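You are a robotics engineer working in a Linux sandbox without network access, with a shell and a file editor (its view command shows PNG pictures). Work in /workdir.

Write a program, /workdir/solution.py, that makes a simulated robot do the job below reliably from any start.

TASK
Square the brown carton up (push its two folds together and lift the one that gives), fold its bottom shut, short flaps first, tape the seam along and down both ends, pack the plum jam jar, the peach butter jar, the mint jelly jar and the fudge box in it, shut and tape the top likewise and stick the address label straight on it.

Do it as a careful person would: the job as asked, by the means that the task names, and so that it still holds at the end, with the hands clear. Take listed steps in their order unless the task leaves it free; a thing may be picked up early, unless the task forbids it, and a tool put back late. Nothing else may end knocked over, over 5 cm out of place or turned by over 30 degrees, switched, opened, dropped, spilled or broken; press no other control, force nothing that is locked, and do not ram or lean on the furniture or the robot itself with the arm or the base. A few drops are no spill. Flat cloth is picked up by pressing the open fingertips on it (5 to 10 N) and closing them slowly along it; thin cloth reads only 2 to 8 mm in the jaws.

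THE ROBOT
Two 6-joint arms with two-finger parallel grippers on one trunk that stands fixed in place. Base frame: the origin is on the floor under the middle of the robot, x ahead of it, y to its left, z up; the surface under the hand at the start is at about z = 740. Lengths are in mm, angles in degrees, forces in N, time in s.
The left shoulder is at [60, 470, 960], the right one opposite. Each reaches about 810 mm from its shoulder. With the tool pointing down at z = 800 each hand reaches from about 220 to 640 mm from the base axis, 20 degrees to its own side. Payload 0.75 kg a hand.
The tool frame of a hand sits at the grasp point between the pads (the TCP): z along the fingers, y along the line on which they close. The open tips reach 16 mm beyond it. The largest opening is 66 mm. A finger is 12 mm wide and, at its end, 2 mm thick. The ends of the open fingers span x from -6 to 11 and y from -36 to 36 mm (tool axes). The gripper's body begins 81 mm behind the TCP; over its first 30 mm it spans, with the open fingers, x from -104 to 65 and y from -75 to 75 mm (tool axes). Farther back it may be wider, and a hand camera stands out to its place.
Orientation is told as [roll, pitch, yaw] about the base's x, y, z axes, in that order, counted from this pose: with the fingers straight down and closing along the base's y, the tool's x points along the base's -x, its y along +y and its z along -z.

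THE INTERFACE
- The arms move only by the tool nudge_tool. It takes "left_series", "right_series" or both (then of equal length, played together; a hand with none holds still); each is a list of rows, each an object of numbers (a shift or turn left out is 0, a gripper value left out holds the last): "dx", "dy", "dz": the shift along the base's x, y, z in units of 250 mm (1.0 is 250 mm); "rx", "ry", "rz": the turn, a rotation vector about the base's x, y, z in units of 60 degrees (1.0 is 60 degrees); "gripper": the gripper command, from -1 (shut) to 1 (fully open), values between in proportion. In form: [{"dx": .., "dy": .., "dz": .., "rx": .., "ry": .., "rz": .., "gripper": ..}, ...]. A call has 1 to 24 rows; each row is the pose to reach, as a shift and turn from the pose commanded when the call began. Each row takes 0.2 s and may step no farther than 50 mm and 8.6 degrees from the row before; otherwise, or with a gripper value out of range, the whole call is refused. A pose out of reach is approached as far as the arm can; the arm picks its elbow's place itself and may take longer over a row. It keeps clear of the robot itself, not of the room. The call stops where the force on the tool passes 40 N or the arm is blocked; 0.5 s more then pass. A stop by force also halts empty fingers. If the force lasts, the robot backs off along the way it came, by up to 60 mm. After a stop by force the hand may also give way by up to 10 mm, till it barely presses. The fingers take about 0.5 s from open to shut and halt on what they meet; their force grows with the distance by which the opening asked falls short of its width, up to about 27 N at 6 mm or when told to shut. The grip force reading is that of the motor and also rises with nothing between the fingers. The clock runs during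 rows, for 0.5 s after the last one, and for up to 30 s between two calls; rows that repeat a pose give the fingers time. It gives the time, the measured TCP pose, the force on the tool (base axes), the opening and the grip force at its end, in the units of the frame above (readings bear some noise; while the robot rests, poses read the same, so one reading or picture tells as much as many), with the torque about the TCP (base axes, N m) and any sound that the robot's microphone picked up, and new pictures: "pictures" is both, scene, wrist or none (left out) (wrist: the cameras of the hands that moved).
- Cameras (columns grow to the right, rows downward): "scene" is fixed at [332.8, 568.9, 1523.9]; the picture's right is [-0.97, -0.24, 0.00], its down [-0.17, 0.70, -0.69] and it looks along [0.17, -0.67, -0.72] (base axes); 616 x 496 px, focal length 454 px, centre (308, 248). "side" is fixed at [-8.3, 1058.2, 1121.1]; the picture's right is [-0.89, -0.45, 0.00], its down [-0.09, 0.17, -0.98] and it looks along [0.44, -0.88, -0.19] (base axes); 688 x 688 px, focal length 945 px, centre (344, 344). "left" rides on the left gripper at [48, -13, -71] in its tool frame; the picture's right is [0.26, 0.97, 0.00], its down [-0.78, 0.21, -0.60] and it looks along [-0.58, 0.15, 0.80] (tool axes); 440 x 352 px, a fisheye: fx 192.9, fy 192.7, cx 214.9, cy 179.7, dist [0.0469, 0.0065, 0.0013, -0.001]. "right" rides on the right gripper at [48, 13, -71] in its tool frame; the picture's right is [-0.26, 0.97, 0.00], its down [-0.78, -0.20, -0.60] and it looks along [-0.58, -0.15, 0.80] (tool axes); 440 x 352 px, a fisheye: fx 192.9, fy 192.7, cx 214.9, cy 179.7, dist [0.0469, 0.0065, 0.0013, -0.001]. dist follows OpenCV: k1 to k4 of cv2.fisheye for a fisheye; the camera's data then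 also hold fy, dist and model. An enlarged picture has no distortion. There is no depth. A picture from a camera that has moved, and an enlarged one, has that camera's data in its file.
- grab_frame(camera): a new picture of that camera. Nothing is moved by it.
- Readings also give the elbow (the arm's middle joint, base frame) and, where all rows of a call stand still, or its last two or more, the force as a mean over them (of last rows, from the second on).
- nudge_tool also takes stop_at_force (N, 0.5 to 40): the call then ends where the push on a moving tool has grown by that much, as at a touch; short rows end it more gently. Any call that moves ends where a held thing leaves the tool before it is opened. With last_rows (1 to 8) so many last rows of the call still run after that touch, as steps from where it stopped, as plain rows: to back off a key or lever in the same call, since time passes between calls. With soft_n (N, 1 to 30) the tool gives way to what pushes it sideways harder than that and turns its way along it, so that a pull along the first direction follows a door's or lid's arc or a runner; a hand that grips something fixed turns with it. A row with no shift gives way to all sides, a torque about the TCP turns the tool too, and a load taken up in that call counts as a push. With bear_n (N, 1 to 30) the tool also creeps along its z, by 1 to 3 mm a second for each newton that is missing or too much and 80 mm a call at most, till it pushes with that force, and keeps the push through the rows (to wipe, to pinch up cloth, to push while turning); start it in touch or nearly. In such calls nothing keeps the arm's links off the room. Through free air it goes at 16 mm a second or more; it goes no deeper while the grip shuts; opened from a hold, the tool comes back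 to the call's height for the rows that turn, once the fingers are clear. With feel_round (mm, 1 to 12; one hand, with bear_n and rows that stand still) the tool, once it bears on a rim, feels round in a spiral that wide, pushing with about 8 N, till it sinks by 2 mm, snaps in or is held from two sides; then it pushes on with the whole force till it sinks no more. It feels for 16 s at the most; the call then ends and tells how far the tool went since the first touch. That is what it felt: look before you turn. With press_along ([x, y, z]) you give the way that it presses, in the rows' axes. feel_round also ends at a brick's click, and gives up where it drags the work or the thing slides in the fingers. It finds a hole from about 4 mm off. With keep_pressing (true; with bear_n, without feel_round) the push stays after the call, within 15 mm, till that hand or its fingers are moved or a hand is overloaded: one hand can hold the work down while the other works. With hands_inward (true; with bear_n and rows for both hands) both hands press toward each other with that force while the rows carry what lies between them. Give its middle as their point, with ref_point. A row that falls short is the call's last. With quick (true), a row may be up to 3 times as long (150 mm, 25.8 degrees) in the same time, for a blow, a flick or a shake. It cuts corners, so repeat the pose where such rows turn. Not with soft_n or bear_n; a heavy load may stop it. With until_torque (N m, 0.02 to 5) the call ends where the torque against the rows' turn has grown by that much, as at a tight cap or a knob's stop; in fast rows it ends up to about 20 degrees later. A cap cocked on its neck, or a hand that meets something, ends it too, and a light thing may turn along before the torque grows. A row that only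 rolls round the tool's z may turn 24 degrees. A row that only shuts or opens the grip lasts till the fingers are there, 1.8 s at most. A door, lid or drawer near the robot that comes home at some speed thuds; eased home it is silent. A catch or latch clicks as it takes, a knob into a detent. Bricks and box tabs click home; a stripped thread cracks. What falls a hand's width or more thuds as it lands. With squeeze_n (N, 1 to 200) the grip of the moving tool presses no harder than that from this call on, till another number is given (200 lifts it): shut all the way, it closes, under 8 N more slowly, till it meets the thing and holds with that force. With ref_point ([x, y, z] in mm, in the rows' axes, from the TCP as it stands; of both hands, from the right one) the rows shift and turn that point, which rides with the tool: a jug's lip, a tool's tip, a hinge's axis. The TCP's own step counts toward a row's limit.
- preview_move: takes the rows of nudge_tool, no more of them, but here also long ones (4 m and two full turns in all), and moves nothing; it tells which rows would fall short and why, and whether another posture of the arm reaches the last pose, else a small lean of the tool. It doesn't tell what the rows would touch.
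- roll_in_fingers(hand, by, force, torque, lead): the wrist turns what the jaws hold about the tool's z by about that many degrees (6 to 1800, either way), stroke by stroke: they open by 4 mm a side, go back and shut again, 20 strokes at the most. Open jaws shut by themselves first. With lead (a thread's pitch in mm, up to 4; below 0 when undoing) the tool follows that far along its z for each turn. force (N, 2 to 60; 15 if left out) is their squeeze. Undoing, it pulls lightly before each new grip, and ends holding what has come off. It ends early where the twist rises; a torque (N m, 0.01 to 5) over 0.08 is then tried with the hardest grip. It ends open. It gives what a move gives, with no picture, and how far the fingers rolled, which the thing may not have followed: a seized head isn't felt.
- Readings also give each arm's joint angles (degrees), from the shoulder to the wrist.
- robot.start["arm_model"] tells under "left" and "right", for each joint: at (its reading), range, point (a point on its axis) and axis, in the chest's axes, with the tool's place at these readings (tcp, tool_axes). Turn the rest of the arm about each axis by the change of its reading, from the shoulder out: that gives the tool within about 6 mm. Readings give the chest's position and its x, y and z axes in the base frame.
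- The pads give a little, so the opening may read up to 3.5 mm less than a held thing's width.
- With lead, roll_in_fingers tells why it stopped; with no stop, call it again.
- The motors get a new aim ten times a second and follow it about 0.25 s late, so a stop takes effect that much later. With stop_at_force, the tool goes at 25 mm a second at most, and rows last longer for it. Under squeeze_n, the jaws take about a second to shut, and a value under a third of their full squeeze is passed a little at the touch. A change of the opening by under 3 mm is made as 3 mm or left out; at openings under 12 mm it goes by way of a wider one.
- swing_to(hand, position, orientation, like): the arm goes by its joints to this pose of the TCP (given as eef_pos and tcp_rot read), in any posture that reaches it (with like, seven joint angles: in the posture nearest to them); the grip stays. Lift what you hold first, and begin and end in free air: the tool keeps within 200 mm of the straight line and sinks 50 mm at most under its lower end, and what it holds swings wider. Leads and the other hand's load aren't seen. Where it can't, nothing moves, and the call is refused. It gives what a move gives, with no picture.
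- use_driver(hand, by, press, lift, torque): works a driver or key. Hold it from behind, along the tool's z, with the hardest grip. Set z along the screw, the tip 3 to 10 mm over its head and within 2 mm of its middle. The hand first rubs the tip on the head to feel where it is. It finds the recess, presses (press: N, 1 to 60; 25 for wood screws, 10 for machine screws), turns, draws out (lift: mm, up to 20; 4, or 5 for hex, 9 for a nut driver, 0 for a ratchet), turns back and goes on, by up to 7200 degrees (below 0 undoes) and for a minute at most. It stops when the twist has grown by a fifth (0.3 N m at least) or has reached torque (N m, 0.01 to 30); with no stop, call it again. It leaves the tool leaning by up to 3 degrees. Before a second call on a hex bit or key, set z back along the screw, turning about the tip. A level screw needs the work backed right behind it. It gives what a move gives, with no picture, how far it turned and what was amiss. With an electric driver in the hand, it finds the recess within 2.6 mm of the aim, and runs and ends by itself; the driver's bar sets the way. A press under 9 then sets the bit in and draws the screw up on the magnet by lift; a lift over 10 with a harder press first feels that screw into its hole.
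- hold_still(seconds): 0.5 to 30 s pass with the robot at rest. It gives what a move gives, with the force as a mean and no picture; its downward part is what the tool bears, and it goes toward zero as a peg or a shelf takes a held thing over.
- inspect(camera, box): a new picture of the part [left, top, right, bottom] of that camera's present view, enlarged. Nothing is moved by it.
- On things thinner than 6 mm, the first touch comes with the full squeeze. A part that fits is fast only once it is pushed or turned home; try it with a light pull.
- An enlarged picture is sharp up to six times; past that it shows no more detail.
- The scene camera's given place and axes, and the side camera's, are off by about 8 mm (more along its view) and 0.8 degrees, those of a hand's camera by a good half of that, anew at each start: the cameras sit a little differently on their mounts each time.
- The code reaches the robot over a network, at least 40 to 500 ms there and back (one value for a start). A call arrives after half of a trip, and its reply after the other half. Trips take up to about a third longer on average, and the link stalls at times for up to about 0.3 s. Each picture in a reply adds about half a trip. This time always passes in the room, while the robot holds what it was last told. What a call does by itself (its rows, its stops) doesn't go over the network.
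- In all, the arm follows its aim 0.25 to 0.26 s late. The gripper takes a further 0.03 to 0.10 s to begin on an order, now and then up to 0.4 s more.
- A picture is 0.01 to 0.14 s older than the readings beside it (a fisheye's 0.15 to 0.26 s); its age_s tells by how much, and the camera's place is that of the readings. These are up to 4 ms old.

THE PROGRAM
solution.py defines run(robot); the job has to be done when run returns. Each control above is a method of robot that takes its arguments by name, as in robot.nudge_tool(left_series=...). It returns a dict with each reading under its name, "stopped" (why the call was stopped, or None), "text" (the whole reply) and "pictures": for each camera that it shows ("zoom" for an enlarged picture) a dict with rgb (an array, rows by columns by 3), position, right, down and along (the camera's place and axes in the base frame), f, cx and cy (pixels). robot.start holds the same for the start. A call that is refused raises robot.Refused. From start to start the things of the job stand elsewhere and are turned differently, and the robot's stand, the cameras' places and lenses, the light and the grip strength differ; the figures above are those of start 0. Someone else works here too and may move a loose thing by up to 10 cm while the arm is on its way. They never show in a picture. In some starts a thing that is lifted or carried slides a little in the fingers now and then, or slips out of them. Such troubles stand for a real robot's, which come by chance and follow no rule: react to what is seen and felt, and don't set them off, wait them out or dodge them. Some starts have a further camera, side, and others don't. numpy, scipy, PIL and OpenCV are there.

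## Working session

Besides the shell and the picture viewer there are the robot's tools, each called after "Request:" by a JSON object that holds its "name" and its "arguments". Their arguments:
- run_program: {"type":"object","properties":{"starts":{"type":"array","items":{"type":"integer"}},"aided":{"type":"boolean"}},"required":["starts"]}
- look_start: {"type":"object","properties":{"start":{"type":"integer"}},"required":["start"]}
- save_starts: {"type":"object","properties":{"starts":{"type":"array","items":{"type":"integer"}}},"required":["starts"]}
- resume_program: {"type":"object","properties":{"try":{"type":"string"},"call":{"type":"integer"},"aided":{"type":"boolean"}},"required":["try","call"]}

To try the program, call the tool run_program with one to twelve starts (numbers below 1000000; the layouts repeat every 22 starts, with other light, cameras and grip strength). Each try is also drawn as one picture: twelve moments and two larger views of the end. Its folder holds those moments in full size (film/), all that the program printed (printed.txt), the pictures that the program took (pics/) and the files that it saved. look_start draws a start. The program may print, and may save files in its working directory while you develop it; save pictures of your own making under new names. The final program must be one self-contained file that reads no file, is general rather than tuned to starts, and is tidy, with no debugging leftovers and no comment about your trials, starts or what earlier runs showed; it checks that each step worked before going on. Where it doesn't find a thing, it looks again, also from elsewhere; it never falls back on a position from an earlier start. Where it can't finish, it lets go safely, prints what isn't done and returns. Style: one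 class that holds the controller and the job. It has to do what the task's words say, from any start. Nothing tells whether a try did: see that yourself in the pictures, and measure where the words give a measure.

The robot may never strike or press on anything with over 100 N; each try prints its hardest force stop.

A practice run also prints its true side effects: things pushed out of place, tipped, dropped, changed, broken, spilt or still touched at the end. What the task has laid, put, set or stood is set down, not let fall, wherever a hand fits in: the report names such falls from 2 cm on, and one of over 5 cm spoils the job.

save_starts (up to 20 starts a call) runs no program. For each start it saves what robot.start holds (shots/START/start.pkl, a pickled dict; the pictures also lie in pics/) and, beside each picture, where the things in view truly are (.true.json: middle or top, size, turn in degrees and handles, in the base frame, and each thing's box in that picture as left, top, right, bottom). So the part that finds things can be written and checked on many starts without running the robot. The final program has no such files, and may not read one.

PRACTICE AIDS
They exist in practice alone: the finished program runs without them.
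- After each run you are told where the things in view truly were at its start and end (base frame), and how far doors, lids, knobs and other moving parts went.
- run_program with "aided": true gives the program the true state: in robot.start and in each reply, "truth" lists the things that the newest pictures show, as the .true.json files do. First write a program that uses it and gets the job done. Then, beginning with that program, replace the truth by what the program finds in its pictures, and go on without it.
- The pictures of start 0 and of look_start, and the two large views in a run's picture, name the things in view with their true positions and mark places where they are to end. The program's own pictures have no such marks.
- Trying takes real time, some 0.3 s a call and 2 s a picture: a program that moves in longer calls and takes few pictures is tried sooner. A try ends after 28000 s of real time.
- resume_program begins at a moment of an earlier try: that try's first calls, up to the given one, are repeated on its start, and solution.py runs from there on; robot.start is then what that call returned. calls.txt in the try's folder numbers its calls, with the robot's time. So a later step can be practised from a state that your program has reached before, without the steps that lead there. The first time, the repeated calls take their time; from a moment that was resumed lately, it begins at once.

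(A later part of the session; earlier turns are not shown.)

Request:
{"name": "resume_program", "arguments": {"try": "107_start216", "call": 382, "aided": true}}

```text
start 216: the program ran to its end; ended at 633 s after 38 calls; force stops 0; side effects: none; picture: runs/123_start216/film.png
truly, at the start (base frame, mm): brown carton middle [369.0, -97.0, 742.0], turned -62.0 degrees; plum jam jar middle [616.0, -104.0, 773.0], turned -114.0 degrees; brown carton inside top [332.0, -117.0, 816.0], turned -62.0 degrees; peach butter jar middle [512.0, 355.0, 773.0], turned 9.0 degrees; mint jelly jar middle [433.0, -595.0, 773.0], turned 84.0 degrees; fudge box middle [649.0, -278.0, 760.0], turned 35.0 degrees; address label middle [453.0, 209.0, 815.0], turned -119.0 degrees; label feeder middle [476.0, 196.0, 777.0], turned -119.0 degrees; brown carton left top flap middle [428.0, -35.0, 748.0], turned to 0.0 degrees (shut 90.0, open 0.0); brown carton left wall middle [356.0, -73.0, 748.0], turned to 2.0 degrees (shut 90.0, open 0.0); brown carton back bottom flap middle [363.0, -265.0, 751.0], turned to 0.0 degrees (shut 90.0, open 0.0); brown carton front top flap middle [444.0, -57.0, 742.0], turned to 0.0 degrees (shut 90.0, open 0.0); brown carton back wall middle [438.0, -225.0, 751.0], turned to 178.0 degrees (shut 90.0, open 0.0); red tape gun middle [439.0, -413.0, 769.0], turned 6.0 degrees; brown carton left bottom flap middle [285.0, -111.0, 748.0], turned to 0.0 degrees (shut 90.0, open 0.0); brown carton back top flap middle [513.0, -185.0, 751.0], turned to 0.0 degrees (shut 90.0, open 0.0)
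truly, at the end (base frame, mm): brown carton middle [351.0, -110.0, 790.0], turned 148.0 degrees; plum jam jar middle [357.0, 22.0, 780.0], turned -73.0 degrees; brown carton inside top [391.0, -47.0, 748.0], turned 148.0 degrees; peach butter jar middle [347.0, -56.0, 780.0], turned 177.0 degrees; mint jelly jar middle [433.0, -595.0, 773.0], turned 84.0 degrees; fudge box middle [649.0, -278.0, 760.0], turned 35.0 degrees; address label middle [453.0, 217.0, 815.0], turned -124.0 degrees; brown carton front top flap middle [350.0, -111.0, 875.0], turned to -1.5 degrees (shut 90.0, open 0.0); brown carton right top flap middle [302.0, 9.0, 871.0], turned to -1.5 degrees (shut 90.0, open 0.0); brown carton back top flap middle [428.0, 18.0, 875.0], turned to -1.4 degrees (shut 90.0, open 0.0); brown carton left top flap middle [475.0, -101.0, 871.0], turned to 0.1 degrees (shut 90.0, open 0.0); brown carton right wall middle [303.0, 8.0, 790.0], turned to 88.4 degrees (shut 90.0, open 0.0); brown carton back wall middle [427.0, 17.0, 790.0], turned to 91.6 degrees (shut 90.0, open 0.0); label feeder middle [475.0, 203.0, 777.0], turned -124.0 degrees; brown carton left wall middle [475.0, -101.0, 790.0], turned to 88.4 degrees (shut 90.0, open 0.0); brown carton right bottom flap middle [335.0, -11.0, 746.0], turned to 89.9 degrees (shut 90.0, open 0.0)
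truly, parts that move: brown carton left top flap turns from 90 (shut) to 0 (open) degrees: 0 at the start, 0 to 0.1 on the way, 0.1 at the end; brown carton left wall turns from 90 (shut) to 0 (open) degrees: 2 at the start, 2 to 88.4 on the way, 88.4 at the end; brown carton back bottom flap turns from 90 (shut) to 0 (open) degrees: 0 at the start, 0 to 90 on the way, 90 at the end; brown carton front top flap turns from 90 (shut) to 0 (open) degrees: 0 at the start, -1.5 to 0.3 on the way, -1.5 at the end; brown carton back wall turns from 90 (shut) to 0 (open) degrees: 178 at the start, 91.6 to 178 on the way, 91.6 at the end; brown carton left bottom flap turns from 90 (shut) to 0 (open) degrees: 0 at the start, 0 to 93.5 on the way, 93.3 at the end; brown carton back top flap turns from 90 (shut) to 0 (open) degrees: 0 at the start, -3.4 to 0.5 on the way, -1.4 at the end; brown carton right top flap turns from 90 (shut) to 0 (open) degrees: -0 at the start, -2.8 to -0 on the way, -1.5 at the end
```

```bash
cd /workdir && for r in 122_start217 123_start216; do echo "## $r"; grep -v 'hardest press\|^err\|! seen' runs/$r/log.txt | sed 's/| [lr] e.*//' | cut -c1-130 | head -12; done
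```

```text
## 122_start217
! carton upright [412.2 -14.9 -22.4 -0.3] [ 3. -2. 1. -1.] 0.83
! searched peach butter jar 0.74 [ 1. 1. -163.2] 0
! seat left 2 -37 30 70 7.146009299545881
down T [456. -74. 777.] 166.0 1 
! carton upright [453. -35.3 -16.9 -0.4] [ 3. -4. 0. 0.] 0.87
END (445.0, -210.0) [441.0, -71.0, 776.0] 164.0 0
## 123_start216
! carton upright [407.3 -40.3 -22.4 -0.6] [ 4. 1. -2. 2.] 0.8
! searched peach butter jar 0.74 [ 11. 14. -181.6] 0
! seat left -4 11 30 78 5.38612044494819
! blocked ['left']
down T [347. -52. 782.] 177.0 5 
! carton upright [389.1 -44.6 -32.3 -1.2] [ 2. -4. -2. 3.] 0.81
END (443.3333333333333, -411.6666666666667) [347.0, -56.0, 780.0] 177.0 0
```

```bash
cd /workdir && ls && wc -l src/*.py
```

```text
data
exp
final
lg
lib.py
mk
old
pics
pv
rs
runs
shots
solution.py
src
st
start0
tools
view
   305 src/a_geometry.py
   272 src/b_control.py
    87 src/c_calibrate.py
   114 src/d_see.py
   184 src/e_fit.py
   159 src/j_find.py
   249 src/k_open.py
   223 src/m_pack.py
   167 src/n_shut.py
   172 src/o_tape.py
    72 src/p_label.py
   201 src/q_rescue.py
    60 src/x_job.py
  2265 total
```

```bash
cd /workdir && cat src/m_pack.py
```

```text
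    # ------------------------------------------------------------------ packing

    def grasp(self, name, heading, flatter):
        """The pose that holds an item, and the one to come at it from.

        A jar is come at level, so that the fingers centre it, the box from above.
        """
        box, rot = name == FUDGE, hand(heading, PACK_PITCH - flatter)
        point = (vec(*self.things[name][0][:2], TABLE + (31 if box else 51))
                 + rz(heading) @ X * 6 * box - rot[:, 2] * 8)
        return (point, rot), (point - 45 * unit(rot[:, 2] * (1, 1, box or flatter < 0)), rot)

    def strain(self, name, side, poses, opening=66, spare=5):
        """How awkward a pose at a thing and the one to come from are, and how tight the room is."""
        joints = [self.postures(side, pose)[0] for pose in poses]
        if reach(side, *poses[0]) > 600 - 2 * spare or min(map(joint_room, joints)) < spare:
            return math.inf
        outline = np.vstack([hand_outline(side, pose, opening) for pose in poses])
        wrist = poses[0][0] - poses[0][1][:, 2] * HAND
        room = min(self.clearance(outline, [name, CARTON]), self.clearance(outline, [name]) + 10,
                   np.maximum(outline[:, 0] - PLATFORM[0], outline[:, 2] - PLATFORM[1]).min(),
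                   outline[:, 2].min() - TABLE + 10, wrist[2] - TABLE - 105)
        return (4 * max(0, 15 - room) + 2 * max(0, 22 - min(q[4] for q in joints))
                + (max(abs(q[3]) for q in joints) + abs(joints[0][5]) + reach(side, poses[0][0], DOWN)) / 20)

    def grasp_cost(self, name, side, heading, flatter):
        return (self.strain(name, side, self.grasp(name, heading, flatter))
                + 2 * abs(flatter) + 25 * self.askew(name, heading))

    def askew(self, name, heading):
        return name == FUDGE and abs(wrap(self.things[name][1] - heading, 180)) > 7

    def has_slot(self, side, name):
        """Whether an arm has room for an item, besides the jars it has packed or has on its side."""
        return name == FUDGE or 2 > sum(
            self.packed[jar] == side if jar in self.packed else self.things[jar][0][1] * SIGN[side] > 100
            for jar in JARS if jar != name)

    def choose_grasp(self, name):
        """The arm, and the heading and flatness of its hand, that suit an item best."""
        sides = [side for side in SIGN if self.has_slot(side, name)]
        ways = itertools.product(sides, wrap(self.things[name][1] + np.arange(0, 360, 15)),
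                                 (0, 8, 16, 28, -28))
        way = min(ways, key=lambda way: self.grasp_cost(name, *way))
        if self.grasp_cost(name, *way) == math.inf:
            raise Unfinished(f'the {name} is out of reach')
        return way

    def holds(self, side, name):
        return abs(self.opening(side) - WIDTHS[name] + 1) < (4 if name in JARS else 6)

    def come_to(self, name, side, near, flipped=False):
        """Brings the open hand to a pose near a thing, looking on the way whether that stays put."""
        point, rot = near()
        self.swing(side, within_reach(side, (vec(*point[:2], 925), rot)), flipped=flipped)
        self.grip(side, 66)
        if not self.still_there(name, side):
            return False
        point, rot = near()
        self.go(side, within_reach(side, (vec(*point[:2], max(point[2], 838)), rot)))
        if not self.still_there(name, side):
            return False
        self.go(side, within_reach(side, near()))
        self.settle(side)
        return True

    def turn_box(self, side, heading):
        """Turns the fudge box where it lies, till it points along a heading."""
        def pose(turned, up=0):
            centre, yaw = self.things[FUDGE]
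            turn = wrap(heading - yaw, 180)
            rot = within_reach(side, (centre, hand(wrap(yaw + turn / 2, 180) + turn * (turned - .5))))[1]
            return tips_at(vec(*centre[:2], TABLE + 19 + up), rot)

        if self.come_to(FUDGE, side, lambda: pose(0, 45)):
            self.go(side, pose(0), speed=40)
            self.grip(side, 0, squeeze_n=8)
            self.go(side, pose(.3), pose(.6), pose(1))
            self.trace('turned', heading)
            self.let_go(side, 66)
            self.things[FUDGE] = self.things[FUDGE][0], heading

    def pick(self, name):
        """Takes an item up. Gives the arm, and the heading and flatness of its hand."""
        for _ in range(6):
            side, heading, flatter = self.choose_grasp(name)
            if self.askew(name, heading):
                self.turn_box(side, heading)
            elif (self.come_to(name, side, lambda: self.grasp(name, heading, flatter)[1])
                  and not self.askew(name, heading)):
                break
            self.rise(side)
        else:
            raise Mishap(f'the {name} could not be got at')
        grasp = self.grasp(name, heading, flatter)[0]
        self.go(side, grasp, speed=60)
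        self.grip(side, 0, squeeze_n=10 if name == FUDGE else 200)
        self.trace('picked', name, heading, flatter)
        expect(self.holds(side, name), f'the {name} was not gripped')
        self.payload[side], self.held, self.way_back = .1 if name == FUDGE else .2, (name, side), [grasp]
        foot = vec(*self.things[name][0][:2], TABLE)
        aside = max([0 * X] + [rz(a) @ X * 10 for a in range(0, 360, 45)],
                    key=lambda shift: min(40, self.clearance((foot + shift)[None], [name])))
        self.carry(self.shifted(side, aside + Z * 15), speed=40)
        return side, heading, flatter

    def carry(self, *waypoints, speed=150):
        """Moves the held item on, noting the way back and checking that it is still held."""
        name, side = self.held
        for waypoint in waypoints:
            self.go(side, within_reach(side, waypoint), speed=speed)
            self.way_back.insert(0, self.goal(side))
            expect(self.holds(side, name), f'the {name} slipped')

    def carry_over(self, end, turn):
        """Lifts the held item and takes it level to a pose, turning by this angle on the way."""
        point, rot = self.goal(self.held[1])
        lifted = vec(*point[:2], end[0][2])
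        self.carry((lifted, rot), ((lifted + end[0]) / 2, rz(turn / 2) @ rot), end)

    def set_down(self, point, opening):
        name, side = self.held
        self.lower(side, point[2])
        self.trace('down')
        expect(self.holds(side, name) and math.dist(self.pose(side)[0], point) < 16,
               f'the {name} did not get to its place')
        self.let_go(side, opening)
        self.held = None

    def in_lane(self, name, centre):
        """Whether an item here would be in the way of the work on the carton."""
        if centre[0] < 605 and abs(centre[1] - self.work_place()[1]) < 270:
            return True
        return self.shape == 'flat' and block_distance(self.swept, BLOCKS[name], centre, 0) < 25

    def free_spot(self, name, side):
        """A bare place aside, handy for this arm and near the item."""
        centre = self.things[name][0]
        spots = [vec(x, y * SIGN[side], TABLE) for x in range(420, 641, 20) for y in range(200, 561, 20)]
        return min(spots, key=lambda spot: (
            1000 * (self.in_lane(name, spot) or not self.is_bare(spot))
            + 10 * max(0, 90 - self.clearance(spot[None], [name]))
            + abs(np.linalg.norm((spot - SHOULDER[side])[:2]) - 550)
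            + np.linalg.norm(spot - centre) / 5))

    def set_aside(self, name, side, heading, flatter):
        """Carries the held item to a free spot and turns it for a good grasp."""
        old, spot = self.things[name], self.free_spot(name, side)

        def cost(new):
            self.things[name] = spot, new
            return (self.grasp_cost(name, side, new, flatter) + self.grasp_cost(name, side, new, 0)
                    + abs(new - heading) / 15)

        new = min(range(-90, 91, 15), key=cost)
        point, rot = self.grasp(name, new, flatter)[0]
        self.things[name] = old
        self.trace('! aside', name, spot)
        self.carry_over((point + Z * 95, rot), new - heading)
        self.carry((point + Z * 15, rot))
        self.set_down(point - Z, 66)
        self.things[name] = spot, new
        self.rise(side)

    def clear_lane(self):
        self.widen_gap()
        self.plan_squaring()
        for name in ITEMS:
            if self.in_lane(name, self.things[name][0]):
                self.set_aside(name, *self.pick(name))
        return True

    def in_carton(self, side, x, y, height, turn=0, pitch=PACK_PITCH):
        """The pose that holds an item over this place in the carton; y counts away from the arm."""
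        (centre, yaw), k = self.things[CARTON], SIGN[side]
        rot = hand(yaw - k * (90 - turn), pitch)
        point = centre + rz(yaw) @ vec(x, -k * y, 0) - rot[:, 2] * 8
        return within_reach(side, (vec(*point[:2], height), rot))

    def put_in(self, name, side, heading):
        """Takes the held item in at the far side, where the hand fits."""
        level = self.way_back[-1][0][2] + BOTTOM
        over, at_flaps, low = (self.in_carton(side, 0, ENTRY[name], level + up) for up in (200, 178, 48))
        self.carry_over(over, self.things[CARTON][1] - SIGN[side] * 90 - heading)
        self.carry(at_flaps, speed=60)
        self.settle(side, within=3)
        self.carry(low, speed=70)
        self.trace('in')
        self.put_in_slot(name, side, level)

    def put_in_slot(self, name, side, level, pitch=PACK_PITCH):
        """Sets a jar down in a corner, the box between them, and takes the hand out."""
        def pose(x, y, above, turn=0):
            return self.in_carton(side, x, y, level + above, turn, pitch)

        jars, entry = list(self.packed.values()).count(side), ENTRY[name]
        x, y, turn = (6 * (jars == 1), 27, 0) if name == FUDGE else (120 * jars - 60, 36, 90 * jars - 45)
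        self.carry(pose(x, y, 8, turn), speed=40)
        point, rot = pose(x, y, -2, turn)
        self.set_down(point, WIDTHS[name] + 8)
        self.packed[name], self.things[name] = side, (point + rot[:, 2] * 8, bearing(rot[:, 2]))
        self.go(side, pose(x * .8, entry, 35, turn * .8), self.in_carton(side, 0, entry, level + 55), speed=50)
        self.go(side, self.in_carton(side, 0, entry, level + 150))
        self.shift(side, vec(-40, SIGN[side] * 170, 20), 66)

    def pack(self, name):
        if name not in self.packed:
            self.find_carton('upright')
            side, heading, flatter = self.pick(name)
            if flatter:
                self.set_aside(name, side, heading, flatter)
            else:
                self.put_in(name, side, heading)
        return name in self.packed

    def put_item_back(self):
        """After a mishap: takes the item back the way it came."""
        side, (point, rot) = self.held[1], self.way_back.pop()
        self.go(side, *self.way_back, (point + Z * 8, rot), speed=70)
        self.lower(side, point[2] - 1)
        self.let_go(side, 66)
        self.held = None
```

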